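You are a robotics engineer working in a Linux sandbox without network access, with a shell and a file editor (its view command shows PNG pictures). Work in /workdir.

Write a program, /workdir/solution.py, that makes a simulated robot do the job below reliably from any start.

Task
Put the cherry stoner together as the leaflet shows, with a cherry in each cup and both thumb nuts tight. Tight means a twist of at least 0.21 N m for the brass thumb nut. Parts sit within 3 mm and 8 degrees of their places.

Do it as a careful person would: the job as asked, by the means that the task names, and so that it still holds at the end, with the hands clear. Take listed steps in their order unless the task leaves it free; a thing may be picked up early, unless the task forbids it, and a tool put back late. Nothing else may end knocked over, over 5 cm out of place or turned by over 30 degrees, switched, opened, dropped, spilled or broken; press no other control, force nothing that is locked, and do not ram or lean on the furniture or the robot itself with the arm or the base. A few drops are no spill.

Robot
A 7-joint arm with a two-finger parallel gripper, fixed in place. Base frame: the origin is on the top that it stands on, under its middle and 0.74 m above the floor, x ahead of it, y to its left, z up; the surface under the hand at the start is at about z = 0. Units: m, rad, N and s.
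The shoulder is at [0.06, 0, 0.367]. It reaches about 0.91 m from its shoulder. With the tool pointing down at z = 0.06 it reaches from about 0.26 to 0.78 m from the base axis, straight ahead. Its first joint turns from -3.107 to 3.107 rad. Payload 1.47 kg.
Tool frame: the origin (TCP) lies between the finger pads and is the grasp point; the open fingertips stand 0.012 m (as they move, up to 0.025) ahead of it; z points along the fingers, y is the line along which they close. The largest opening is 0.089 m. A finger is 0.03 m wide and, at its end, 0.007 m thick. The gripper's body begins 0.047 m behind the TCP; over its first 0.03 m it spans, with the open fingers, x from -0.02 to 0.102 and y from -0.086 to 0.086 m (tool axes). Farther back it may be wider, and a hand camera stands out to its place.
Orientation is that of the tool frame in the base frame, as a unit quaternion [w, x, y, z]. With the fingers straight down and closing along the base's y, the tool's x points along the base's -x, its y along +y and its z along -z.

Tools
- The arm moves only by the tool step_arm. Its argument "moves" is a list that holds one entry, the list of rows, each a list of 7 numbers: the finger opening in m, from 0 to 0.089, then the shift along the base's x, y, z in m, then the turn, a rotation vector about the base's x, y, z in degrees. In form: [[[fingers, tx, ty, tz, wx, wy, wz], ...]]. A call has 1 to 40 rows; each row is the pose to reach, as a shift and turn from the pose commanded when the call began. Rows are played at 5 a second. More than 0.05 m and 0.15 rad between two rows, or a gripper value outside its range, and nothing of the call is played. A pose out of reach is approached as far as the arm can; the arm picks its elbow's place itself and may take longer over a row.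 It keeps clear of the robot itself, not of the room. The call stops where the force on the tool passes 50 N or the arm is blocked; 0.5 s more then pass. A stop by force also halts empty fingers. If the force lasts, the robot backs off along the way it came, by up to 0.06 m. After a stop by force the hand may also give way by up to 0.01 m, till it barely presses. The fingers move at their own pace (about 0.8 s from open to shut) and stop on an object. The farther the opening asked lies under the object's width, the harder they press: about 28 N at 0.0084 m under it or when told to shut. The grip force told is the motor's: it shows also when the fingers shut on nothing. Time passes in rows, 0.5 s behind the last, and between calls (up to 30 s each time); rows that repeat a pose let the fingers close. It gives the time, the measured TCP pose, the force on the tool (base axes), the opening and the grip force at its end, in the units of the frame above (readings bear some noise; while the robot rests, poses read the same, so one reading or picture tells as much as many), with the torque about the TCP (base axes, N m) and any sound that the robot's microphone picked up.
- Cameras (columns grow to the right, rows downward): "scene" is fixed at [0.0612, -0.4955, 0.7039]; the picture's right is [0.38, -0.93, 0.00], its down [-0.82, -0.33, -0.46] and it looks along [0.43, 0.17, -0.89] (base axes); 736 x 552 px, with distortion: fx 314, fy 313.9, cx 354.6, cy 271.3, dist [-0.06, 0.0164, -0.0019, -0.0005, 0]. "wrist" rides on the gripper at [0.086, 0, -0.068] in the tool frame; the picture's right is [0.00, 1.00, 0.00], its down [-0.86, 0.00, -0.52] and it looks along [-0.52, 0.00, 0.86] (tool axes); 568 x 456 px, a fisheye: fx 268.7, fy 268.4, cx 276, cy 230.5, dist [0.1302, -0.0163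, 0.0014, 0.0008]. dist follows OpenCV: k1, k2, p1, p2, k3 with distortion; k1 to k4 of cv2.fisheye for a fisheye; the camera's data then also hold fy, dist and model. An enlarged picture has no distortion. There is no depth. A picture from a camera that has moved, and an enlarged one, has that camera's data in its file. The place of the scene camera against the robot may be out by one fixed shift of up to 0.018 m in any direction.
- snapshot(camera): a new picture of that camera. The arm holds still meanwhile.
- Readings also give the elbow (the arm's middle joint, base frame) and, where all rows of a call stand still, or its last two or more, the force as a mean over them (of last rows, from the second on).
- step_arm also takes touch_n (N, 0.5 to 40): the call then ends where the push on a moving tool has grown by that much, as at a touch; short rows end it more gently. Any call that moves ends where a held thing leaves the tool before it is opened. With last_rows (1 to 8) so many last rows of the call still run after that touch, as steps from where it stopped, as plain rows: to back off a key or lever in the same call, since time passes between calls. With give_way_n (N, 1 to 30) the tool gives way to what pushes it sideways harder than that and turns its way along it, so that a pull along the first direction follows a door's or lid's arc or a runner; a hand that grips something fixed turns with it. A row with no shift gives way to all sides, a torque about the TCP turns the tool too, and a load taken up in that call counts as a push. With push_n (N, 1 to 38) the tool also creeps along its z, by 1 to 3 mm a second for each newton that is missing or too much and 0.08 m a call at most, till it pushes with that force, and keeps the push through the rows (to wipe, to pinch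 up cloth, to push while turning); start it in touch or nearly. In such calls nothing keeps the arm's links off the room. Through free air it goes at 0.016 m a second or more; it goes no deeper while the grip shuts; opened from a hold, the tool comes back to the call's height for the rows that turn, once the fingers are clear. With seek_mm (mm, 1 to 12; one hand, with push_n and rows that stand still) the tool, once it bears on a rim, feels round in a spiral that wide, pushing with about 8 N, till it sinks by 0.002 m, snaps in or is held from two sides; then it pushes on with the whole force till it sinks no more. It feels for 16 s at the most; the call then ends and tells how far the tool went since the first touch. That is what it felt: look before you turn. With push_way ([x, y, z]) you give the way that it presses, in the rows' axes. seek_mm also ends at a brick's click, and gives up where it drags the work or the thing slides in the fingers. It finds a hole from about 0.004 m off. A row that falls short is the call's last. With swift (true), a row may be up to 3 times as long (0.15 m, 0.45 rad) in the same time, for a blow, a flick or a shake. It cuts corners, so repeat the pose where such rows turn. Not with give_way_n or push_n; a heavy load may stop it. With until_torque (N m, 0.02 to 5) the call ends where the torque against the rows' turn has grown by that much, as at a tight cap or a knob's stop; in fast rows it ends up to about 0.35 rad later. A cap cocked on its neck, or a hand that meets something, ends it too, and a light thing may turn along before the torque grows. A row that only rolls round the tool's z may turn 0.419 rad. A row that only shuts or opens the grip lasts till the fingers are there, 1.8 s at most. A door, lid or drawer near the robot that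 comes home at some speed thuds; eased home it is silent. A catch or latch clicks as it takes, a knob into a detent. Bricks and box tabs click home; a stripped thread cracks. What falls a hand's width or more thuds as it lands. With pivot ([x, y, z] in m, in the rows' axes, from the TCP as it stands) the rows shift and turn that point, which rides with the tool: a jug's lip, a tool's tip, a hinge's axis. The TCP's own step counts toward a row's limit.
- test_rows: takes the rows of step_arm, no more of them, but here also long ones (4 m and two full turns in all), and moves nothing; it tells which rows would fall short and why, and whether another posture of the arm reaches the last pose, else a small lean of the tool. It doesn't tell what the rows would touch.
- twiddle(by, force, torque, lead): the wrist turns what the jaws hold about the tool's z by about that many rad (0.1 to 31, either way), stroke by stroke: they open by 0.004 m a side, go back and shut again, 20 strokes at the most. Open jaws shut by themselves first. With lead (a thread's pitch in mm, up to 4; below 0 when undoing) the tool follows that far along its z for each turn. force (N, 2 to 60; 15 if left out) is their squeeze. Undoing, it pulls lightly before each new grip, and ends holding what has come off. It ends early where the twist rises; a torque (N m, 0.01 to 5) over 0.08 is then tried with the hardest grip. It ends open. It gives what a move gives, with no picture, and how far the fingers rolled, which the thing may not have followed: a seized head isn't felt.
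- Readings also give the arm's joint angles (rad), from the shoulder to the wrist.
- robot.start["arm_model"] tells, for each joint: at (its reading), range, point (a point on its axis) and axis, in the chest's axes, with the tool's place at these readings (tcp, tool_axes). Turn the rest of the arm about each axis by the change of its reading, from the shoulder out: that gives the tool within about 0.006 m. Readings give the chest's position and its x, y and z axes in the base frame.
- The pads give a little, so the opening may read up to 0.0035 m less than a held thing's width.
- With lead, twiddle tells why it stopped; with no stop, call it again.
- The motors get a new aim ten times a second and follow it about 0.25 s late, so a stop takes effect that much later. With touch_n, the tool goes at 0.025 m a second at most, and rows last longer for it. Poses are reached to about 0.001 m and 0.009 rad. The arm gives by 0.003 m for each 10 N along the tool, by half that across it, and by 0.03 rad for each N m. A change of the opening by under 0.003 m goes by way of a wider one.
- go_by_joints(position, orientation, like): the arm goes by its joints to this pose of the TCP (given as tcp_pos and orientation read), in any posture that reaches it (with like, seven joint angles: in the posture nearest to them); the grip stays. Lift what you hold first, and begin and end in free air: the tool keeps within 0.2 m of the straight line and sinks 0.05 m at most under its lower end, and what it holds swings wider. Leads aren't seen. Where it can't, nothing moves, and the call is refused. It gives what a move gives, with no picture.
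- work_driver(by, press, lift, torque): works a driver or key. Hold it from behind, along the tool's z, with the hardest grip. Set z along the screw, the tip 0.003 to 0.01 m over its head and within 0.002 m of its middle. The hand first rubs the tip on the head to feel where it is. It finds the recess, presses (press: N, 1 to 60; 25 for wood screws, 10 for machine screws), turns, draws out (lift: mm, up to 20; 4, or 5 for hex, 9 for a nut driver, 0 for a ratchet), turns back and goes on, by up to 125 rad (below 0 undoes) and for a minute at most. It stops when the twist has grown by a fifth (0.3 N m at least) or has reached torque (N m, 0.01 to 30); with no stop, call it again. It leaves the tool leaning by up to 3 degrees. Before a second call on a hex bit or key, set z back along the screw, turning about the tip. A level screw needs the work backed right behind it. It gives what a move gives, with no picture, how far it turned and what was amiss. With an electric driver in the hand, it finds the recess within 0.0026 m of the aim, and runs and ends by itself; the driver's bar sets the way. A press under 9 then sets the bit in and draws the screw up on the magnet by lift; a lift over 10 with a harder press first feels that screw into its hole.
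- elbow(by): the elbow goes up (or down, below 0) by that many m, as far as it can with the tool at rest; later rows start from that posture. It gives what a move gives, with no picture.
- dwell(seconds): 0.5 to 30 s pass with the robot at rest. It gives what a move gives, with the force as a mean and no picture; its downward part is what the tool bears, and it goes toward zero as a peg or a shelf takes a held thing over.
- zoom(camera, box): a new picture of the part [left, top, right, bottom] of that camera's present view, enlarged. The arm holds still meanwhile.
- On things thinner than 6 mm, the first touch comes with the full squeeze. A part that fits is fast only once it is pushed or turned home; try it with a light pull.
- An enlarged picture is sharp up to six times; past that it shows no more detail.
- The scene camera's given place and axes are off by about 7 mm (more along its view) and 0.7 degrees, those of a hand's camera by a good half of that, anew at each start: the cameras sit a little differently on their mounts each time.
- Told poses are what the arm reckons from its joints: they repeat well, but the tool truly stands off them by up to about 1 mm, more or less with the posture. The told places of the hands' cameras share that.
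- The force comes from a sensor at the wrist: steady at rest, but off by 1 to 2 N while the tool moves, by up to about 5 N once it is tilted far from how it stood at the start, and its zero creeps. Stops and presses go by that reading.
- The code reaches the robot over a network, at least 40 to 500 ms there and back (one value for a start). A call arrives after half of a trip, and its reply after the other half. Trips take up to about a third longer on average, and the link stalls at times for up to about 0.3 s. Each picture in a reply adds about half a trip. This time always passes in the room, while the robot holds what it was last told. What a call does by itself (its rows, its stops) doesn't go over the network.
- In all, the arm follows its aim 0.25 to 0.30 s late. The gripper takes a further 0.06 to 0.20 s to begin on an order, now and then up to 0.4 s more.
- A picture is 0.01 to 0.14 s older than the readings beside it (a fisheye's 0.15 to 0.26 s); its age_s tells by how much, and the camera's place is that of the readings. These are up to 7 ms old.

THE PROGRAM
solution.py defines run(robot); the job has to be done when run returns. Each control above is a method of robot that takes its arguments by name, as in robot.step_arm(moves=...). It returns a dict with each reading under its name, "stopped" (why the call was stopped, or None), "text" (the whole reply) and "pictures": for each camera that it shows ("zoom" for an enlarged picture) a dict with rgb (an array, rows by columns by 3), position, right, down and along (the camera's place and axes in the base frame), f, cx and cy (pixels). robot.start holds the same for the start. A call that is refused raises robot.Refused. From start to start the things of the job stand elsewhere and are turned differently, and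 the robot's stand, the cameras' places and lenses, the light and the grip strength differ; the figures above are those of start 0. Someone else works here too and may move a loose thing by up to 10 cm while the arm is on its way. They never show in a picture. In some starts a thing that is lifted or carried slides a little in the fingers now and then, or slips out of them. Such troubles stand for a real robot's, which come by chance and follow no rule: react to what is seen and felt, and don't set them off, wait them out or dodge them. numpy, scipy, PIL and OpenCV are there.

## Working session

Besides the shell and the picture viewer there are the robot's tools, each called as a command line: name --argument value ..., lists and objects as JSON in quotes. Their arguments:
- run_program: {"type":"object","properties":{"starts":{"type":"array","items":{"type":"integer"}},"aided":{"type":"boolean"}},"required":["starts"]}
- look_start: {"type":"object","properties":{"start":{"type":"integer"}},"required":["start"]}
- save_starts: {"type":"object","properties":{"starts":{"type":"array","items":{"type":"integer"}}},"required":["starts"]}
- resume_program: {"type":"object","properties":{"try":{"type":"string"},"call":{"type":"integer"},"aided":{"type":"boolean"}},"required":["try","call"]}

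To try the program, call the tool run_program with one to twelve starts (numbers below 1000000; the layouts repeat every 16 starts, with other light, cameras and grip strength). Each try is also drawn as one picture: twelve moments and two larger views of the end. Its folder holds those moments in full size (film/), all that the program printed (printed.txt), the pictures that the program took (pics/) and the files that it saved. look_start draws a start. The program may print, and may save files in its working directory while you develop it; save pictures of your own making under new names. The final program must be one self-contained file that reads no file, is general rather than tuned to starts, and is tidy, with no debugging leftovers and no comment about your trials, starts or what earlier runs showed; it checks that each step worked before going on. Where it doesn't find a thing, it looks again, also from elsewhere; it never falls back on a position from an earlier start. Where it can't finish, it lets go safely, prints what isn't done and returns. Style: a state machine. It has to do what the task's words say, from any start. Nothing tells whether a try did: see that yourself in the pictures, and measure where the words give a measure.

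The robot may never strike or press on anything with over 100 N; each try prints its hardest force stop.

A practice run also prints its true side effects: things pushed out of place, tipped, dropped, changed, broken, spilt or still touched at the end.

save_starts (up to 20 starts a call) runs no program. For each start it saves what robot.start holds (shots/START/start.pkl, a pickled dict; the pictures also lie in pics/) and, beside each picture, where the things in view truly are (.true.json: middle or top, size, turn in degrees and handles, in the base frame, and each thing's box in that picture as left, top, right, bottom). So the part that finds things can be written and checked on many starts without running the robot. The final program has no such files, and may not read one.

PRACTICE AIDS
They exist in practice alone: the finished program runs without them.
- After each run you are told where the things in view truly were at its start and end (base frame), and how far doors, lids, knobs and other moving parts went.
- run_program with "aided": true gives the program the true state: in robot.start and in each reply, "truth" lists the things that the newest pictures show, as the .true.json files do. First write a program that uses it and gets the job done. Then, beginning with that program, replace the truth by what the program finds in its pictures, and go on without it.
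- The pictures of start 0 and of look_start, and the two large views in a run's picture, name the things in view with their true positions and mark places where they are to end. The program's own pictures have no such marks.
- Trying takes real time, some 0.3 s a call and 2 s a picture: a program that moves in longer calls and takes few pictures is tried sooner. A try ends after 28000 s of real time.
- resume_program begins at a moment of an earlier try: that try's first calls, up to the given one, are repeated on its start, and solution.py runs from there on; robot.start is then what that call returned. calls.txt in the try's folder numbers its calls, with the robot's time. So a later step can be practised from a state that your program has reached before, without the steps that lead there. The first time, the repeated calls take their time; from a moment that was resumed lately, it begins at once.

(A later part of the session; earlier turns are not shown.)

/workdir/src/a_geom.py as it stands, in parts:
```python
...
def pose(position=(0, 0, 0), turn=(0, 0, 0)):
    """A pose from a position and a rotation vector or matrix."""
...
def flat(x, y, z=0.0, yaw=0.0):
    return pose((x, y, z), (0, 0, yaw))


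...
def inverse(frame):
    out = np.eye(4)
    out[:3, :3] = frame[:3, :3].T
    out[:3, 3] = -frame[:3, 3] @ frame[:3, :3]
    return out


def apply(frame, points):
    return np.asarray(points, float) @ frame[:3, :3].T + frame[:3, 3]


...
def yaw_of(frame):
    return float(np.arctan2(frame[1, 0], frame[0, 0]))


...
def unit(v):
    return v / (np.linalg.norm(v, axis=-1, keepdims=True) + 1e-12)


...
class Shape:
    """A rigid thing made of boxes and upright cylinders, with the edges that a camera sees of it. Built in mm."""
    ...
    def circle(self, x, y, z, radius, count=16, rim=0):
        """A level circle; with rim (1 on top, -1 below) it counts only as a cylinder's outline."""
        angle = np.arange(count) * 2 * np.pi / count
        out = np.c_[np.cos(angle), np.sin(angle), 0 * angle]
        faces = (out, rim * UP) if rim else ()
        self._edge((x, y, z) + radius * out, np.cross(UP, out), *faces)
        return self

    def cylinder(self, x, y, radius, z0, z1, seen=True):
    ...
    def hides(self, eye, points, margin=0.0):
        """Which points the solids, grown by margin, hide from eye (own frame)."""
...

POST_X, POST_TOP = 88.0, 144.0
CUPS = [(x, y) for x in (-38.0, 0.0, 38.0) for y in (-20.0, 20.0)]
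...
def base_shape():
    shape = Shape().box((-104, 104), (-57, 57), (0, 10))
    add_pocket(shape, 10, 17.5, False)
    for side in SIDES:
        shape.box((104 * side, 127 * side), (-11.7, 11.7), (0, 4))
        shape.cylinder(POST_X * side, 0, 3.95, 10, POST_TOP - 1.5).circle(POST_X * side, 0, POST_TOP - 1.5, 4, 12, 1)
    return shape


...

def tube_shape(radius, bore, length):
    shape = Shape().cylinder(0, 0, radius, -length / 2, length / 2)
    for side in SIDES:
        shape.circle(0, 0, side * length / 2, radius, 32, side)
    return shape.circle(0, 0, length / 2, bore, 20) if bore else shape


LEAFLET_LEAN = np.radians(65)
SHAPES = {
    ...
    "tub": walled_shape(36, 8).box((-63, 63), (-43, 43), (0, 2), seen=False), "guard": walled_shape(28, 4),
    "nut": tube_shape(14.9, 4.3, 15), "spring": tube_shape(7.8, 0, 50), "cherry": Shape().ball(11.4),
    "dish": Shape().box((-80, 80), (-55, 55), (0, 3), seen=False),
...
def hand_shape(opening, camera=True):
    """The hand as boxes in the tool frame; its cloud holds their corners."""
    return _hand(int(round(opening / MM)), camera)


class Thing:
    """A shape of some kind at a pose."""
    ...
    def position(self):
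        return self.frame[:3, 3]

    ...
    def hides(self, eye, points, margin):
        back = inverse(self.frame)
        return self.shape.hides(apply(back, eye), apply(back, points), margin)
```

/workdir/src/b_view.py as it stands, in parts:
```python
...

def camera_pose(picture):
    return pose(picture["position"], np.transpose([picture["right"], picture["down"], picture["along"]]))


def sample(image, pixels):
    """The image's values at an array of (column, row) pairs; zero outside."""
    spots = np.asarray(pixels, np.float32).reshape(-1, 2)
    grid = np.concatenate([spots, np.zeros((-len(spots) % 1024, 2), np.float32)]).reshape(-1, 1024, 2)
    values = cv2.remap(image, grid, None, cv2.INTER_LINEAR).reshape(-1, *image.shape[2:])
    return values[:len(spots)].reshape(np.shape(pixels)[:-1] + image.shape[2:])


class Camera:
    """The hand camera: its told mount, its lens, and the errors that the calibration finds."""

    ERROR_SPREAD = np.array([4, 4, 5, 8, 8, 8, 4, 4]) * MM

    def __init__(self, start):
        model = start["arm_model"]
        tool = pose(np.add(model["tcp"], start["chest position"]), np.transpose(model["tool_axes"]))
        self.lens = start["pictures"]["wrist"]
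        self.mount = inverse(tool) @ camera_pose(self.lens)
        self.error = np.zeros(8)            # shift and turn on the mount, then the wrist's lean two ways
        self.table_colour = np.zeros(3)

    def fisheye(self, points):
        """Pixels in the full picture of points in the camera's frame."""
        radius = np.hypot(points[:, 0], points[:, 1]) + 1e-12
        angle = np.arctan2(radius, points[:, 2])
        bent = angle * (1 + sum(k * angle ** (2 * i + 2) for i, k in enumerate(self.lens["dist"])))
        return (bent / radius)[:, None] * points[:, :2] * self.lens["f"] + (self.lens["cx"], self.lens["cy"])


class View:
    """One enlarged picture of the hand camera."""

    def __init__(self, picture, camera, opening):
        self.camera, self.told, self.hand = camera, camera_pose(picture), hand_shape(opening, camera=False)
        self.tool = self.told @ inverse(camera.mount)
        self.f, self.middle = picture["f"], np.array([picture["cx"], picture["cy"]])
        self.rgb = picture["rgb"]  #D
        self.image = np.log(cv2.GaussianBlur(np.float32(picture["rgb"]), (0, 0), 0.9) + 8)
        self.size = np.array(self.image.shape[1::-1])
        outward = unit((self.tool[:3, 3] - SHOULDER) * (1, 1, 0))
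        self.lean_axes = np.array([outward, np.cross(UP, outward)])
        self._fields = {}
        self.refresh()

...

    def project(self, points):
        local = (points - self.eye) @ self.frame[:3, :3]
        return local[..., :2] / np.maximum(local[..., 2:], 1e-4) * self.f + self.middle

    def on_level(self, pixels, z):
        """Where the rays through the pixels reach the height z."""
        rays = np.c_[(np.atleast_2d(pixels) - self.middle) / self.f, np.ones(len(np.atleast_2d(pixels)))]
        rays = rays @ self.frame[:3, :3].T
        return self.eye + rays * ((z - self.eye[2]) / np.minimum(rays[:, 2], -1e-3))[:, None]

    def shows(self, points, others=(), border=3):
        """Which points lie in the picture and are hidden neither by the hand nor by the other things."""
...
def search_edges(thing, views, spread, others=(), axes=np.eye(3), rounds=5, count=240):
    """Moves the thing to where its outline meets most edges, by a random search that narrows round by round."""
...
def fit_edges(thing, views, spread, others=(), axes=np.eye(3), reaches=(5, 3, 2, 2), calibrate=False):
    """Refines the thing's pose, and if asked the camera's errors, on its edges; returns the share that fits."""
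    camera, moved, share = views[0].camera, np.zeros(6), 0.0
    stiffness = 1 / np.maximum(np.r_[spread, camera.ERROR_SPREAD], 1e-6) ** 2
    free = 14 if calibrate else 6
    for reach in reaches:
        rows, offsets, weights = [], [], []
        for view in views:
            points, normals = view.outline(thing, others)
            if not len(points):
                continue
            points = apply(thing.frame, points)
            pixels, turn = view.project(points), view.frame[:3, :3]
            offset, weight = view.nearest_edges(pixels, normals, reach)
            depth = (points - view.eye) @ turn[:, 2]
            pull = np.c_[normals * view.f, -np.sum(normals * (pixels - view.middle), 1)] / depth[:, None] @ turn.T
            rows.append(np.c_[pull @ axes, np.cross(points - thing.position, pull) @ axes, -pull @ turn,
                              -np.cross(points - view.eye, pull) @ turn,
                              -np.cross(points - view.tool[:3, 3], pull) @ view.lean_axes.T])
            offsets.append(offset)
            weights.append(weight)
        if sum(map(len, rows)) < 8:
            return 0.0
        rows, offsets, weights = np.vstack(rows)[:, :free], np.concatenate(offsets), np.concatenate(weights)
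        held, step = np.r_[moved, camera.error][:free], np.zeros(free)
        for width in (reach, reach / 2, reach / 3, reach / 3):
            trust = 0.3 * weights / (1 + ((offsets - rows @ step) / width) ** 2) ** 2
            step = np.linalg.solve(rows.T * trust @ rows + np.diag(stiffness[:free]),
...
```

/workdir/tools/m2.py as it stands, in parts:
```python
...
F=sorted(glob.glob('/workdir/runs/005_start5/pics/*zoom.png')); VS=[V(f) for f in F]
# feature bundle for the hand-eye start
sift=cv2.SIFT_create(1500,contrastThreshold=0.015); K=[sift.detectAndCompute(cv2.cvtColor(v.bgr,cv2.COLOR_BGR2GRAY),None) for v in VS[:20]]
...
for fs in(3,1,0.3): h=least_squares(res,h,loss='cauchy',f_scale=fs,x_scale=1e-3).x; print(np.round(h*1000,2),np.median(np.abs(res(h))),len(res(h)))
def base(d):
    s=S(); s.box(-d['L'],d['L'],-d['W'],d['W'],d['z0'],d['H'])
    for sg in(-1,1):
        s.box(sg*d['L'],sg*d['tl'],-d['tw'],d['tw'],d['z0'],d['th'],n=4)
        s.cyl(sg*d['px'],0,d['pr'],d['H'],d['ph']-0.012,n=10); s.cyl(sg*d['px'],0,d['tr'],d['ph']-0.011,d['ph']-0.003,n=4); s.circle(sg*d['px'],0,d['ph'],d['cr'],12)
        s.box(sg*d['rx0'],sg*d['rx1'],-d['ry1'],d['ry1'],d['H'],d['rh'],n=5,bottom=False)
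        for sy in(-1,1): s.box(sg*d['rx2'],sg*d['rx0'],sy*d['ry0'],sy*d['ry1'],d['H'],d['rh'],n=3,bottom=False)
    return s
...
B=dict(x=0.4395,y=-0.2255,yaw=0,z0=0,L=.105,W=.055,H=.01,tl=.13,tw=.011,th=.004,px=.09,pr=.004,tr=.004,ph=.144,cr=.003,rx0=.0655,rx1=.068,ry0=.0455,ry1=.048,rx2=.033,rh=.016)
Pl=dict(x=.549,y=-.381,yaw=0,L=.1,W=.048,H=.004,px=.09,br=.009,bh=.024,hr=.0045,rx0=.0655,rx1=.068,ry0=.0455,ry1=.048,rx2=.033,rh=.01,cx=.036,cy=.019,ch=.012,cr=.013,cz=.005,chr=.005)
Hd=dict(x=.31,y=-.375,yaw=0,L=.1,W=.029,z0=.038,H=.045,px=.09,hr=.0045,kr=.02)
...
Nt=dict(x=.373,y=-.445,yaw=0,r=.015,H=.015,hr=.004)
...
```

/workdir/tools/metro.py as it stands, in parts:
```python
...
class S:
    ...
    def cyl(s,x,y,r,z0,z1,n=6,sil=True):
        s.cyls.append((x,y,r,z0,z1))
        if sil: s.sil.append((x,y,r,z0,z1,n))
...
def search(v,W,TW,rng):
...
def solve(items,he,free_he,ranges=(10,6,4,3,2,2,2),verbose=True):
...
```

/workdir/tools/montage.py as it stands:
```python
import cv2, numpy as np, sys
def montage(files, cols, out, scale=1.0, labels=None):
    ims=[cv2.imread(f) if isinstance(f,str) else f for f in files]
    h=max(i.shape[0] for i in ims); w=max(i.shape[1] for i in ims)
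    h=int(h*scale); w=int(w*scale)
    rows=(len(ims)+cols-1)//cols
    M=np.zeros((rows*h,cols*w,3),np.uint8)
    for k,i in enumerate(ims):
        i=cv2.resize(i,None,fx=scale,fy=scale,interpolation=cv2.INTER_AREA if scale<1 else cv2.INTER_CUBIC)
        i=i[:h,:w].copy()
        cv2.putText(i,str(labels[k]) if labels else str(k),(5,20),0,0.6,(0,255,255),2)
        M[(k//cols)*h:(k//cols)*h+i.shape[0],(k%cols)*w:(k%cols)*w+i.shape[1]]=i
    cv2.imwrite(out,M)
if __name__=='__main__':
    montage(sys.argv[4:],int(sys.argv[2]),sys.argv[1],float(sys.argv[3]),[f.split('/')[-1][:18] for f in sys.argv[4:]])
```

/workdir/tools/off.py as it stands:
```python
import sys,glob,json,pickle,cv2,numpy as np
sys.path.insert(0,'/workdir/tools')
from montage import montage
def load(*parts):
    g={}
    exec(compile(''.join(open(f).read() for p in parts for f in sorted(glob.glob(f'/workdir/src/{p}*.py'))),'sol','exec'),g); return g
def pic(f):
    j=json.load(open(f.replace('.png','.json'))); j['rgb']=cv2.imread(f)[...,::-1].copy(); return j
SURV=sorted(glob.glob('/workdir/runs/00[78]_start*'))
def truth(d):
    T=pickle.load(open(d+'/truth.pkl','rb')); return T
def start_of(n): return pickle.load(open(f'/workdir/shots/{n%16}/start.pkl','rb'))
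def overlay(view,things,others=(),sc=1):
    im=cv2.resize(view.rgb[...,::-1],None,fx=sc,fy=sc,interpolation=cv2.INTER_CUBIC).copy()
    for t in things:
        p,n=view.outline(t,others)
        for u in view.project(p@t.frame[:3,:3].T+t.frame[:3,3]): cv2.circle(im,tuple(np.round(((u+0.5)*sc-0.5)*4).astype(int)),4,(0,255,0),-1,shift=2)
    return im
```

```bash
cd /workdir && cat > /tmp/t.py <<'E'
import sys,re,ast; sys.path.insert(0,'/workdir/tools')
from off import *
globals().update(load('a','b'))
F=sorted(glob.glob('/workdir/runs/005_start5/pics/*zoom.png'))
cam=Camera(start_of(5)); print(cam.mount[:3,3])
L=[l for l in open('/workdir/runs/005_start5/printed.txt') if re.match(r'(base|plate|head|spring|nut|dish|tub|guard) ',l)]
for f,l in list(zip(F,L))[:9]:
    v=View(pic(f),cam,0.089); p=ast.literal_eval(re.search(r'\[.*?\]',l).group()); print(l[:14],((v.tool[:3,3]-p)*1000).round(1))
for run in('005','010','008'):
    j=json.load(open(glob.glob(f'/workdir/runs/{run}_start'+('21' if run=='008' else '5')+'/pics/000_wrist.json')[0])); print(run,j['position'],j['right'])
cam.error=np.array([-0.9,3.,0.7,1.1,0,-1.9,0,0])*MM
for f,g in(('010_start5/pics/030',.01),('010_start5/pics/050',0),('010_start5/pics/059',.032),('010_start5/pics/054',0),('013_start5/pics/130',.032)):
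    v=View(pic(f'/workdir/runs/{f}_zoom.png'),cam,g); b=Thing('base',flat(.439,-.225,-.0009)); o=[Thing('tub',flat(.44,-.224,.012))]+([Thing('plate',flat(.44,-.224,.046))] if '130' in f else [])
    s=fit_edges(b,[v],[.003,.003,.0002,0,0,.02],o); print(f,round(s,2),(b.position*1000).round(1))
E
python3 /tmp/t.py
```

```text
[ 0.08720664  0.00043293 -0.06769124]
base 0 0 [0.47 [-2.1  0.7  0.6]
base 0.8 0 [0. [-2.1 -0.3  0.1]
base 1.6 0 [0. [-1.9 -0.7  0.3]
base 1.6 -0.4  [-1.3 -0.4  0.8]
base 0 -0.4 [0 [-1.6  0.6  0.6]
base -0.8 0 [0 [-1.9  0.8  0.2]
base -1.6 0 [0 [-1.   0.9  0.1]
base -2.4 0 [0 [-0.5  0.2  0. ]
base -2.4 -0.3 [-0.4  0.5  0. ]
005 [0.2344, -0.2861, 0.4082] [-0.0022, 1.0, -0.0009]
010 [0.2344, -0.2861, 0.4082] [-0.0022, 1.0, -0.0009]
008 [0.3672, -0.0834, 0.4332] [0.0017, 1.0, 0.0039]
010_start5/pics/030 0.89 [ 438.5 -225.    -0.9]
010_start5/pics/050 0.86 [ 438.9 -225.1   -0.9]
010_start5/pics/059 0.84 [ 438.7 -224.8   -0.9]
010_start5/pics/054 0.72 [ 438.2 -225.1   -0.8]
013_start5/pics/130 0.86 [ 438.5 -225.1   -0.9]
```

```bash
cd /workdir
python3 - <<'E'
s=open('/workdir/src/b_view.py').read()
a=s.index("class Camera:"); b=s.index("    def fisheye(")
s=s[:a]+'''class Camera:
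    """The hand camera: its mount on the tool, its lens, and the error of the mount that calibration finds."""

    PLACE = (0.086, 0.0, -0.068)
    ERROR_SPREAD = np.array([4, 4, 5, 8, 8, 8]) * MM

    def __init__(self, start):
        self.lens = start["pictures"]["wrist"]
        self.mount = pose(self.PLACE, np.array(start["arm_model"]["tool_axes"]) @ picture_axes(self.lens))
        self.error = np.zeros(6)
        self.table_colour = np.zeros(3)

    def frame(self, tool):
        return tool @ self.mount @ pose(self.error[:3], self.error[3:])

'''+s[b:]
s=s.replace('''def camera_pose(picture):
    return pose(picture["position"], np.transpose([picture["right"], picture["down"], picture["along"]]))''','''def picture_axes(picture):
    return np.transpose([picture["right"], picture["down"], picture["along"]])''')
a=s.index("    def __init__(self, picture, camera, opening):"); b=s.index("    def project(")
s=s[:a]+'''    def __init__(self, picture, camera, tcp, opening):
        self.camera, self.hand = camera, hand_shape(opening, camera=False)
        self.tool = pose(tcp, picture_axes(picture) @ camera.mount[:3, :3].T)
        self.f, self.middle = picture["f"], np.array([picture["cx"], picture["cy"]])
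        self.rgb = picture["rgb"]  #D
        self.image = np.log(cv2.GaussianBlur(np.float32(picture["rgb"]), (0, 0), 0.9) + 8)
        self.size = np.array(self.image.shape[1::-1])
        self._fields = {}
        self.refresh()

    def refresh(self):
        """Takes over the camera's newest calibration."""
        self.frame = self.camera.frame(self.tool)
        self.eye = self.frame[:3, 3]

'''+s[b:]
s=s.replace("free = 14 if","free = 12 if").replace(''' @ turn,
                              -np.cross(points - view.tool[:3, 3], pull) @ view.lean_axes.T])''',''' @ turn])''')
open('/workdir/src/b_view.py','w').write(s)
E
cat >> tools/off.py <<'E'
def old_views(g,d,cam,opening=0.089):
    """Views of a run that logged no TCP: the shift is taken from the start picture."""
    w=json.load(open(d+'/pics/000_wrist.json')); ax=g['picture_axes']
    n=int(d.split('start')[-1]); s=start_of(n); R=lambda p: ax(p)@cam.mount[:3,:3].T
    shift=np.array(s['pictures']['wrist']['position'])-s['tcp_pos']-R(s['pictures']['wrist'])@cam.PLACE if n<16 else 0
    P=[pic(f) for f in sorted(glob.glob(d+'/pics/*zoom.png'))]
    return [g['View'](p,cam,np.array(p['position'])-shift-R(p)@cam.PLACE,opening) for p in P]
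E
cat > /tmp/t.py <<'E'
import sys; sys.path.insert(0,'/workdir/tools')
from off import *
globals().update(G:=load('a','b'))
cam=Camera(start_of(5)); V=old_views(G,'/workdir/runs/005_start5',cam)
b=Thing('base',flat(0.442,-0.223,0,0.01))
s=fit_edges(b,V[:9],[.01,.01,.002,0,0,.05],reaches=(14,12,8,6,4,3,2,2,1.5),calibrate=True)
print(round(s,2),(b.position*1000).round(2),round(yaw_of(b.frame),4),(cam.error*1000).round(1))
for v in V: v.refresh()
T=[]
for k,x,y,z,yaw,sl in(('plate',.549,-.381,0,0,slice(9,15)),('head',.31,-.375,0,0,slice(15,20)),('spring',.315,-.457,.025,0,slice(20,24)),('nut',.373,-.445,.0075,0,slice(24,27)),('tub',.72,-.179,0,52,slice(30,34)),('guard',.752,-.394,0,10,slice(34,37))):
    t=Thing(k,flat(x+.004,y-.003,z,np.radians(yaw+2))); search_edges(t,V[sl],[.004,.004,0,0,0,.04]); s=fit_edges(t,V[sl],[.003,.003,.001,0,0,.03]); T.append((t,V[sl][0]))
    print(k,round(s,2),((t.position-(x,y,z))*1000).round(2),round(np.degrees(yaw_of(t.frame))-yaw,2))
montage([overlay(V[3],[b]),overlay(V[6],[b])]+[overlay(v,[t]) for t,v in T],4,'/workdir/viz/a.png',0.7)
E
python3 /tmp/t.py
```

```text
0.68 [ 440.06 -225.13   -0.78] -0.0006 [-0.9  3.   0.7  1.  -0.1 -1.8]
plate 0.86 [ 0.25 -0.4   1.02] -0.08
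head 0.87 [-0.03 -0.33 -0.13] -0.04
spring 0.41 [ 0.16 -0.27 -0.84] 2.69
nut 0.41 [ 0.28 -0.11  0.62] 5.19
tub 0.73 [ 0.13 -0.03 -0.32] 0.47
guard 0.92 [ 0.6  -0.28 -0.42] 0.17
```

View /workdir/viz/a.png

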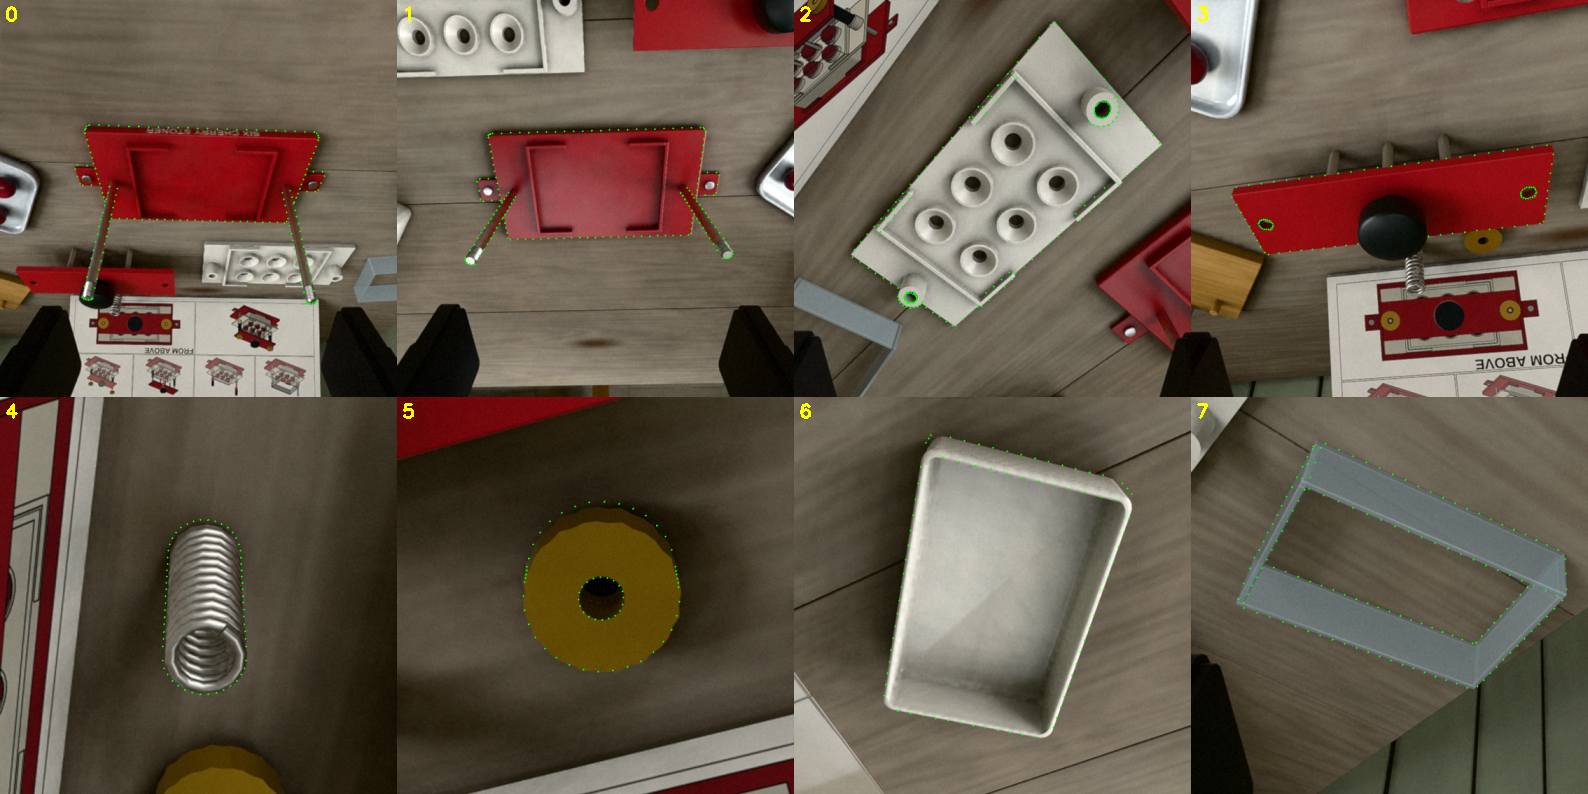

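```bash
cd /workdir && python3 - <<'E' 2>&1 | tail -12 | cut -c1-330
s=open('tools/m2.py').read()
a=s.index('# feature bundle'); b=s.index('def base(d)')
s=s[:a]+'''h=np.array([-0.9,3,0.7,1,-0.1,-1.8])/1000
for v in VS: v.p0=v.p0+[0.0015,-0.0003,0]
'''+s[b:]
s=s[:s.index("xy=['x'")]
s+='''
B.update(x=.44,y=-.225,L=.104,W=.057,tl=.127,px=.088,rx0=.065,ry0=.045,rx2=.0305,rh=.0175,tw=.0117)
Pl.update(W=.049,H=.006,px=.088,rx0=.065,ry0=.045,rx2=.0305,rh=.012,cx=.038,cy=.02,ch=.0125,cr=.0135)
Hd.update(z0=.0365,H=.0436,px=.088,hr=.00475,kr=.021)
h=solve([(base,B,[k for k in B if k!='z0'],VS[:9]),(plate,Pl,[k for k in Pl if k not in('L','W')],VS[9:15]),(head,Hd,[k for k in Hd if k not in 'LW'],VS[15:20])],h,True,(4,3,2,2))
def nut(d):
    s=S(); s.cyl(0,0,d['r'],d['z0'],d['H'],sil=False); s.circle(0,0,d['H'],d['r'],48); s.circle(0,0,d['z0'],d['r'],48); s.circle(0,0,d['H'],d['hr']); return s
Nt.update(z0=0.005)
solve([(nut,Nt,['x','y','r','H','hr','z0'],VS[24:27])],h,False,(10,8,5,3,3))
def spr(d):
    s=S(); s.cyl(0,0,d['r'],0,d['H'],n=40); s.circle(0,0,d['H'],d['r'],48); s.circle(0,0,d['H'],d['ri'],24); return s
solve([(spr,dict(x=.315,y=-.457,yaw=0,r=.0075,H=.05,ri=.0055),['x','y','r','H','ri'],VS[20:24])],h,False,(8,5,3,3))
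montage([VS[i].bgr for i in (22,23,25)]+[cv2.imread('/workdir/runs/017_start5/pics/404_zoom.png')[150:450,268:568].repeat(2,0).repeat(2,1)[:568,:568]],4,'/workdir/viz/a.png',0.7)
'''
exec(s)
E
```

```text
med 0.30761333656372236 4176 he [-0.86  2.88  1.46  1.68 -0.41 -3.89]
{'x': 439.9, 'y': -225.13, 'yaw': 2.07, 'z0': 0.0, 'L': 103.79, 'W': 56.83, 'H': 9.38, 'tl': 126.4, 'tw': 11.71, 'th': 3.51, 'px': 87.85, 'pr': 3.88, 'tr': 4.04, 'ph': 142.27, 'cr': 2.98, 'rx0': 65.01, 'rx1': 67.87, 'ry0': 45.09, 'ry1': 47.75, 'rx2': 30.64, 'rh': 17.27}
{'x': 549.13, 'y': -381.42, 'yaw': 1.34, 'L': 100.0, 'W': 49.0, 'H': 5.97, 'px': 87.93, 'br': 9.04, 'bh': 24.03, 'hr': 4.54, 'rx0': 64.99, 'rx1': 67.87, 'ry0': 44.96, 'ry1': 47.94, 'rx2': 30.0, 'rh': 11.74, 'cx': 37.97, 'cy': 19.98, 'ch': 12.4, 'cr': 13.48, 'cz': 5.0, 'chr': 5.0}
{'x': 309.91, 'y': -375.07, 'yaw': 1.92, 'L': 100.0, 'W': 29.0, 'z0': 36.58, 'H': 43.55, 'px': 88.05, 'hr': 4.76, 'kr': 119.51}
med 1.0524412444245368 203 he [-0.86  2.88  1.46  1.68 -0.41 -3.89]
{'x': 373.19, 'y': -444.98, 'yaw': 0.0, 'r': 14.97, 'H': 15.43, 'hr': 4.25, 'z0': 5.11}
med 0.7769489967437382 545 he [-0.86  2.88  1.46  1.68 -0.41 -3.89]
{'x': 315.09, 'y': -457.21, 'yaw': 0.0, 'r': 7.55, 'H': 48.64, 'ri': 5.59}
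```

View /workdir/viz/a.png

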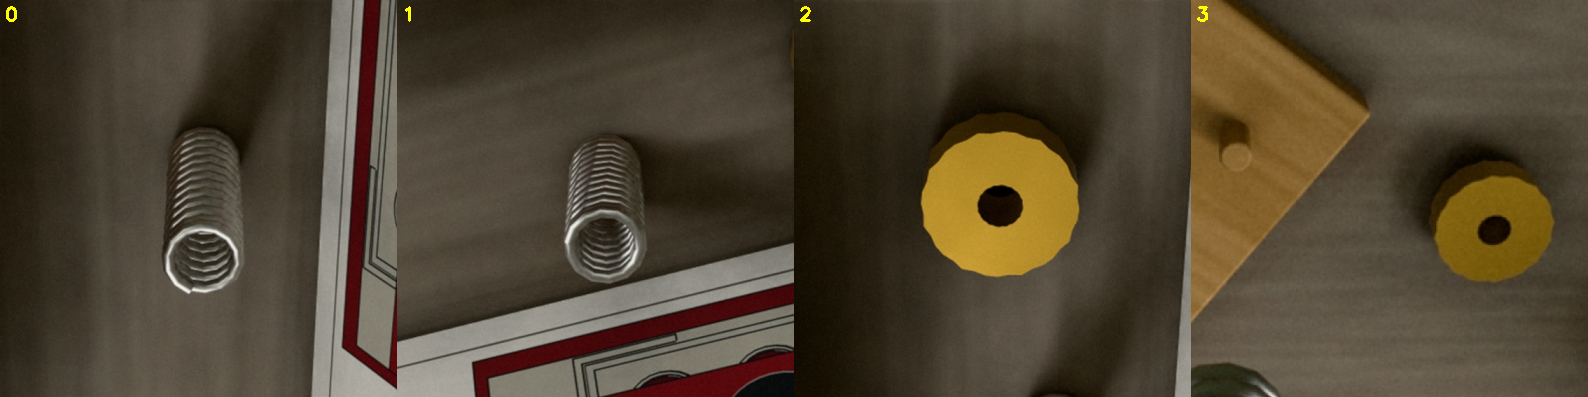

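```bash
cd /workdir && python3 - <<'E'
s=open('src/a_geom.py').read()
a=s.index("def tube_shape("); b=s.index("LEAFLET_LEAN")
s=s[:a]+'''def nut_shape():
    shape = Shape().cylinder(0, 0, 14.9, -2.5, 7.5).cylinder(0, 0, 8, -7.5, -2.5, seen=False)
    return shape.circle(0, 0, 7.5, 14.9, 40).circle(0, 0, -2.5, 14.9, 40, -1).circle(0, 0, 7.5, 4.25, 20)


def spring_shape():
    return Shape().cylinder(0, 0, 7.55, -24.7, 24.7).circle(0, 0, 24.3, 7.55, 24, 1).circle(0, 0, -24.3, 7.55, 24, -1)


'''+s[b:]
s=s.replace('"nut": tube_shape(14.9, 4.3, 15), "spring": tube_shape(7.8, 0, 50)','"nut": nut_shape(), "spring": spring_shape()')
s=s.replace("88.0, 144.0","88.0, 143.0").replace("(-104, 104), (-57, 57), (0, 10))","(-103.9, 103.9), (-56.9, 56.9), (0, 9.7))").replace("127 * side), (-11.7, 11.7), (0, 4))","126.6 * side), (-11.7, 11.7), (0, 3.7))").replace("POST_TOP - 1.5","POST_TOP - 1")
open('src/a_geom.py','w').write(s)
E
cat > /tmp/t.py <<'E'
import sys; sys.path.insert(0,'/workdir/tools')
from off import *
globals().update(G:=load('a','b'))
from collections import defaultdict
S=defaultdict(list); rng=np.random.default_rng(0)
for d in SURV:
    cam=Camera(start_of(int(d[-2:]))); V=old_views(G,d,cam); T=truth(d)
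    M=np.array([[1,-1,0],[0,1,-1],[1/3]*3]).T
    ref=np.median(np.concatenate([v.image[::4,::4].reshape(-1,3)@M for v in V]),0); print(d[-2:],ref.round(2),end='; ')
    for t in T:
        n=t['name'].split()[-1]; F=flat(*t['centre'][:2],0,np.radians(t['yaw'])); top=t['foot_top_z'][1]; a=np.arange(12)*np.pi/6
        P={'tub':[(x,y,.003) for x in(-.03,0,.03) for y in(-.015,.015)],'plate':[(x,y,.006) for x in(-.08,.08) for y in(-.03,.03)],'cherry':[(0,0,.016),(.004,0,.016)],'head':[(x,y,.0436) for x in(-.06,.06) for y in(-.015,.015)],
           'guard':[(x,y,.014) for x in(-.03,.03) for y in(-.043,.043)],'nut':np.c_[.009*np.cos(a),.009*np.sin(a),a*0+top],'dish':[(x,0,.003) for x in(-.025,.025)],'board':[(x,y,.012) for x in(-.04,.04) for y in(-.04,.04)],
           'spring':[(0,0,t['centre'][2]+k*.005*(t['tilt']<45)) for k in range(-3,4)],'leaflet':[(x,-.09,.012) for x in(-.1,0,.1)]}.get(n)
        if P is None: continue
        P=apply(F,P)
        for v in V:
            ok=v.shows(P)
            if ok.any(): S[n]+=list(sample(cv2.blur(v.image,(3,3)),v.project(P[ok]))@M-ref)
    h=[t for t in T if 'leaflet' in t['name']][0]; F=flat(*h['centre'][:2],0,np.radians(h['yaw']))
    P=apply(F,np.c_[rng.uniform(-.1,.2,200),rng.uniform(-.6,-.47,200),np.zeros(200)])
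    for v in V:
        ok=v.shows(P)
        if ok.any(): S['table']+=list(sample(cv2.blur(v.image,(3,3)),v.project(P[ok]))@M-ref)
print()
for n,x in S.items():
    x=np.array(x); x=np.c_[x,-x[:,0]-x[:,1]]; print(n.ljust(8),*[np.percentile(x[:,k],[2,15,50,85,98]).round(2) for k in range(4)])
E
python3 /tmp/t.py
```

```text
16 [0.31 0.3  4.49]; 17 [0.13 0.22 4.75]; 18 [0.09 0.23 4.85]; 19 [0.07 0.15 4.75]; 20 [0.08 0.18 4.66]; 21 [0.11 0.18 4.79]; 22 [0.15 0.22 4.66]; 23 [0.09 0.19 4.74]; 24 [0.13 0.19 4.74]; 25 [0.15 0.3  4.37]; 26 [0.1  0.21 4.38]; 27 [0.13 0.2  4.72]; 28 [0.1  0.14 4.56]; 29 [0.13 0.22 4.78]; 30 [0.05 0.17 4.62]; 31 [0.21 0.36 4.17]; 
tub      [-0.12 -0.09 -0.08 -0.07 -0.06] [-0.22 -0.12 -0.1  -0.07 -0.06] [0.2  0.36 0.53 0.72 0.97] [0.13 0.14 0.17 0.21 0.33]
plate    [-0.11 -0.09 -0.08 -0.06 -0.04] [-0.2  -0.11 -0.09 -0.07 -0.06] [0.29 0.44 0.57 0.69 0.8 ] [0.1  0.14 0.16 0.19 0.3 ]
cherry   [0.34 0.63 1.04 1.47 1.81] [-0.55 -0.36 -0.25 -0.19 -0.09] [-1.34 -0.99 -0.59 -0.23  0.09] [-1.43 -1.14 -0.78 -0.42 -0.11]
guard    [-0.17 -0.15 -0.13 -0.08 -0.01] [-0.24 -0.15 -0.12 -0.06  0.05] [-0.28 -0.14  0.13  0.32  0.47] [-0.02  0.14  0.25  0.3   0.41]
head     [0.67 1.08 1.39 1.62 1.83] [-0.28 -0.19 -0.13 -0.03  0.1 ] [-1.04 -0.87 -0.67 -0.39 -0.05] [-1.74 -1.51 -1.29 -0.92 -0.55]
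spring   [-0.12 -0.08 -0.05  0.03  0.33] [-0.18 -0.11 -0.06  0.11  0.52] [-1.63 -0.73 -0.09  0.22  0.52] [-0.96 -0.14  0.11  0.18  0.28]
nut      [0.04 0.09 0.13 0.16 0.35] [0.17 0.72 1.12 1.51 1.76] [-1.32 -0.7  -0.3   0.18  0.53] [-1.93 -1.66 -1.28 -0.83 -0.25]
dish     [-0.16 -0.13 -0.12 -0.11 -0.09] [-0.28 -0.18 -0.17 -0.15 -0.14] [0.46 0.57 0.7  0.8  0.9 ] [0.23 0.26 0.29 0.31 0.44]
leaflet  [-0.1  -0.07 -0.03  0.24  0.76] [-0.21 -0.12 -0.09 -0.02  0.03] [-0.8  -0.14  0.35  0.58  0.78] [-0.77 -0.18  0.14  0.18  0.31]
board    [0.14 0.16 0.17 0.19 0.2 ] [0.33 0.39 0.46 0.63 0.81] [-0.27 -0.1   0.05  0.2   0.35] [-1.   -0.8  -0.64 -0.55 -0.48]
table    [-0.04 -0.01  0.    0.02  0.05] [-0.11 -0.03 -0.    0.03  0.09] [-0.32 -0.09  0.08  0.26  0.49] [-0.13 -0.05  0.    0.04  0.15]
```

```bash
cd /workdir && cat > src/c_find.py <<'E'


# ---------------------------------------------------------------- finding things

def ramp(values, low, high):
    return np.clip((values - low) / (high - low), 0, 1).astype(np.float32)


def tints(view):
    """Maps, from 0 to 1, of how red, brass-coloured and pale the picture is against the table."""
    if view.tints is None:
        r, g, b = np.moveaxis(view.image - np.float32(view.camera.table_colour), 2, 0)
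        light = (r + g + b) / 3
        view.tints = {"red": ramp(r - g, 0.3, 0.6) * ramp(g - b, 0.6, 0.3),
                      "brass": ramp(g - b, 0.25, 1.25) * ramp(r - g, 0.6, 0.4) * ramp(light, -1.9, -1.3),
                      "pale": ramp(b - r + 0.2 * light, -0.1, 0.4), "cool": ramp(b - r, -0.1, 0.4)}
    return view.tints


class Chart:
    """A square grid over the table, on which the pictures are laid at a chosen height."""

    CELL = 2 * MM

    def __init__(self, views, middle, half):
        self.views, self.count = views, int(2 * half / self.CELL)
        self.corner = np.array(middle[:2]) - half

    def place(self, cells):
        return self.corner + np.asarray(cells) * self.CELL

    def layer(self, tint, z):
        """The tint's mean over the pictures at height z, steep views counting most; NaN where none shows it."""
        total = np.zeros((self.count, self.count, 2), np.float32)
        grid = np.array([[self.CELL, 0, self.corner[0]], [0, self.CELL, self.corner[1]], [0, 0, z]])
        for view in self.views:
            values = cv2.blur(tints(view)[tint], (view.span(self.CELL, z),) * 2)
            total += cv2.warpPerspective(np.dstack([values * view.weight, view.weight]), view.homography(grid),
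                                         total.shape[:2], flags=cv2.INTER_LINEAR | cv2.WARP_INVERSE_MAP)
        return total[..., 0] / np.where(total[..., 1] > 0.01, total[..., 1], np.nan)

    def peaks(self, merit, least, apart, most):
        """Cells (column, row) of the highest peaks."""
        merit, found = np.nan_to_num(merit), []
        while len(found) < most and merit.max() > least:
            found.append(np.unravel_index(merit.argmax(), merit.shape)[::-1])
            cv2.circle(merit, tuple(map(int, found[-1])), int(apart / self.CELL), 0, -1)
        return found


# tint, height, half length and width, offsets of the strips on and off the thing (mm), full contrast, hollow
OUTLINES = {"base": ("red", 10, 104, 57, -6, 8, 0.8, False), "head": ("red", 42, 100, 29, -6, 8, 0.8, False),
            "plate": ("pale", 6, 100, 49, -6, 8, 0.4, False), "tub": ("pale", 20, 64, 44, -4, 16, 0.35, False),
            "dish": ("pale", 9, 82, 57, -7, 8, 0.5, False), "guard": ("cool", 14, 63, 43, 0, 14, 0.25, True),
            "board": ("brass", 12, 50, 50, -6, 8, 0.2, False)}


def oblongs(chart, kind, most):
    """Poses at which an oblong of the kind's size and tint stands out on all four sides, with their merits."""
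    tint, z, length, width, on, off, full, hollow = OUTLINES[kind]
    layer, size, cells = chart.layer(tint, z * MM), (chart.count, chart.count), MM / chart.CELL
    layer = np.dstack([np.nan_to_num(layer), np.float32(np.isfinite(layer))])
    best, best_yaw = np.zeros(size, np.float32), np.zeros(size)
    for degrees in range(0, 180, 5):
        spin = cv2.getRotationMatrix2D((chart.count / 2, chart.count / 2), degrees, 1)
        turned, sides = cv2.warpAffine(layer, spin, size), []
        for axis, half, run in ((0, width, length), (1, length, width)):
            strip = cv2.blur(turned, (int(1.7 * run * cells), 3)[::1 - 2 * axis])
            strip = strip[..., 0] / np.where(strip[..., 1] > 0.3, strip[..., 1], np.nan)
            for side in SIDES:
                near, far, within = (np.roll(strip, side * round((half + k) * cells), axis) for k in (on, off, -off))
                sides.append(np.nan_to_num(np.clip((near - (np.maximum(far, within) if hollow else far)) / full, -1, 1)))
        merit = cv2.warpAffine(0.7 * np.mean(sides, 0) + 0.3 * np.min(sides, 0), spin, size,
                               flags=cv2.INTER_LINEAR | cv2.WARP_INVERSE_MAP)
        best_yaw[merit > best] = np.radians(degrees)
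        best = np.maximum(best, merit)
    best = cv2.GaussianBlur(best, (0, 0), 1)
    return [(flat(*chart.place(cell), 0, best_yaw[cell[::-1]]), float(best[cell[::-1]]))
            for cell in chart.peaks(best, 0.25, 0.03, most)]
E
python3 - <<'E'
s=open('/workdir/src/b_view.py').read()
s=s.replace("        self._fields = {}\n","        self.tints, self._fields = None, {}\n")
s=s.replace('''    def on_level(self, pixels, z):
        """Where the rays through the pixels reach the height z."""
        rays = np.c_[(np.atleast_2d(pixels) - self.middle) / self.f, np.ones(len(np.atleast_2d(pixels)))]
        rays = rays @ self.frame[:3, :3].T
        return self.eye + rays * ((z - self.eye[2]) / np.minimum(rays[:, 2], -1e-3))[:, None]
''','''    def rays(self, pixels):
        return np.c_[(pixels - self.middle) / self.f, np.ones(len(pixels))] @ self.frame[:3, :3].T

    def homography(self, plane):
        """Takes (u, v, 1) to pixels, for the plane whose points are plane @ (u, v, 1)."""
        lens = np.array([[self.f, 0, self.middle[0]], [0, self.f, self.middle[1]], [0, 0, 1]])
        return lens @ self.frame[:3, :3].T @ (plane - np.outer(self.eye, (0, 0, 1)))

    def span(self, length, z):
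        """About how many pixels a length at height z covers; odd."""
        return int(length * self.f / max(self.eye[2] - z, 0.05) / 2) * 2 + 1

    @functools.cached_property
    def weight(self):
        """For each pixel, how steeply it looks down; zero where the hand is in the way."""
        pixels = (np.stack(np.meshgrid(np.arange(71), np.arange(71)), -1).reshape(-1, 2) + 0.5) * self.size / 71
        rays, back = unit(self.rays(pixels)), inverse(self.tool)
        clear = ~self.hand.hides(apply(back, self.eye), apply(back, self.eye + 0.3 * rays), 3 * MM)
        weight = np.float32(clear * np.maximum(-rays[:, 2], 0) ** 6).reshape(71, 71)
        return cv2.resize(weight, tuple(self.size))
''')
open('/workdir/src/b_view.py','w').write(s)
E
cat >> tools/off.py <<'E'
NAMES={'white stone tub':'tub','white cup plate':'plate','ripe cherry':'cherry','clear splash guard':'guard','red punch head':'head','coil spring':'spring','brass thumb nut':'nut','shallow cherry dish':'dish','peg board':'board','stoner leaflet':'leaflet'}
def survey(G,d):
    cam=G['Camera'](start_of(int(d[-2:]))); V=old_views(G,d,cam)
    cam.table_colour=np.median(np.concatenate([v.image[::4,::4].reshape(-1,3) for v in V]),0)
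    ch=G['Chart'](V,(0.4,0),0.75); b=G['Thing']('base',G['oblongs'](ch,'base',1)[0][0])
    G['search_edges'](b,V,[.004,.004,0,0,0,.04]); s=G['fit_edges'](b,V,[.01,.01,.0005,0,0,.05],reaches=(8,6,4,3,2,2,1.5),calibrate=True)
    return cam,V,b,s,ch
E
cat > /tmp/t.py <<'E'
import sys; sys.path.insert(0,'/workdir/tools')
from off import *
globals().update(G:=load('a','b','c'))
for d in SURV:
    t0=time.time(); cam,V,b,s,ch=survey(G,d); T=truth(d); out=f'{d[-2:]} base {b.position[:2].round(3)} {np.degrees(yaw_of(b.frame)):.0f} {s:.2f}'
    for k in('tub','plate','guard','head','dish','board'):
        tt=[t for t in T if NAMES.get(t['name'])==k][0]; C=oblongs(ch,k,3); r=[]
        for f,m in C:
            t=Thing(k,f); e=np.linalg.norm(f[:2,3]-tt['centre'][:2]); r.append(f'{m:.2f}'+('*%.0f'%(e*1000) if e<0.02 else ''))
        out+=f' |{k} '+' '.join(r[:2])
    print(out,round(time.time()-t0,1))
E
python3 /tmp/t.py
```

```text
16 base [ 0.441 -0.223] 0 0.70 |tub 1.00*1 0.96 |plate 1.00*2 0.71 |guard 0.99*4 0.38 |head 0.99*1 0.34 |dish 1.00*1 0.64 |board 1.00*3 0.99 6.4
17 base [0.436 0.118] 45 0.71 |tub 1.00*2 0.99 |plate 0.99*1 0.61 |guard 0.98*2 0.37 |head 0.99*1 0.34 |dish 0.99*1 0.58 |board 0.73 0.65*4 6.4
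18 base [ 0.441 -0.174] 0 0.69 |tub 1.00*2 0.98 |plate 0.99*1 0.59 |guard 0.99*1 0.37 |head 0.72*1 0.41 |dish 1.00*2 0.63 |board 1.00 0.88 6.5
19 base [ 0.44  -0.225] -0 0.78 |tub 1.00*0 0.97 |plate 0.99*0 0.55 |guard 0.98*1 0.36 |head 0.97*1 0.34 |dish 1.00*2 0.52 |board 1.00 0.90 6.3
20 base [ 0.44  -0.226] 0 0.74 |tub 0.98*2 0.97 |plate 0.99*1 0.58 |guard 0.98*1 0.40 |head 0.99*1 0.34 |dish 1.00*2 0.54 |board 0.82*3 0.81 5.3
21 base [ 0.438 -0.224] -0 0.84 |tub 1.00*2 0.99 |plate 0.99*3 0.66 |guard 0.99*4 0.36 |head 0.99*2 0.34 |dish 0.99*4 0.55 |board 1.00 0.74*3 5.1
22 base [0.471 0.152] 45 0.71 |tub 1.00*1 0.94 |plate 0.99*1 0.63 |guard 0.96*1 0.42 |head 0.81*0 0.40 |dish 1.00*1 0.62 |board 1.00 0.99 5.1
23 base [ 0.439 -0.173] -0 0.69 |tub 0.98 0.98 |plate 0.99*3 0.55 |guard 0.98*2 0.33 |head 0.53*3 0.43 |dish 1.00*2 0.58 |board 1.00 0.84*2 6.2
24 base [ 0.491 -0.225] -0 0.70 |tub 1.00 0.97 |plate 1.00*1 0.67 |guard 0.99*1 0.42 |head 0.98*1 0.35 |dish 1.00*1 0.54 |board 1.00 0.98 5.7
25 base [ 0.541 -0.175] -0 0.71 |tub 1.00 0.94 |plate 0.91*2 0.80 |guard 0.90*1 0.44 |head 0.99*0 0.34 |dish 1.00*0 0.74 |board 1.00*4 0.67 5.4
26 base [ 0.49  -0.176] -0 0.75 |tub 0.99*1 0.97 |plate 1.00*1 0.57 |guard 0.99*0 0.35 |head 0.99*1 0.34 |dish 1.00*1 0.64 |board 1.00*2 0.91 5.2
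27 base [0.469 0.221] 45 0.81 |tub 1.00*2 0.98 |plate 0.99*1 0.67 |guard 0.99*0 0.39 |head 0.97*1 0.33 |dish 1.00*3 0.59 |board 1.00 0.87 5.0
28 base [ 0.441 -0.176] -0 0.73 |tub 0.97 0.97 |plate 1.00*1 0.53 |guard 0.97*3 0.39 |head 0.99*3 0.34 |dish 1.00*2 0.60 |board 1.00 0.73*4 4.8
29 base [ 0.541 -0.228] -0 0.62 |tub 1.00*6 0.99 |plate 1.00*3 0.57 |guard 0.99*3 0.40 |head 0.98*4 0.34 |dish 1.00*3 0.61 |board 0.99 0.91 4.9
30 base [ 0.442 -0.224] -0 0.64 |tub 1.00*3 0.99 |plate 0.99*3 0.59 |guard 0.97*3 0.38 |head 0.99*2 0.34 |dish 1.00*2 0.59 |board 1.00 0.87*4 4.9
31 base [ 0.491 -0.176] -0 0.59 |tub 0.88 0.86 |plate 0.96*2 0.62 |guard 0.96*2 0.43 |head 0.99*1 0.34 |dish 0.99*2 0.72 |board 1.00*4 0.72 4.7
```

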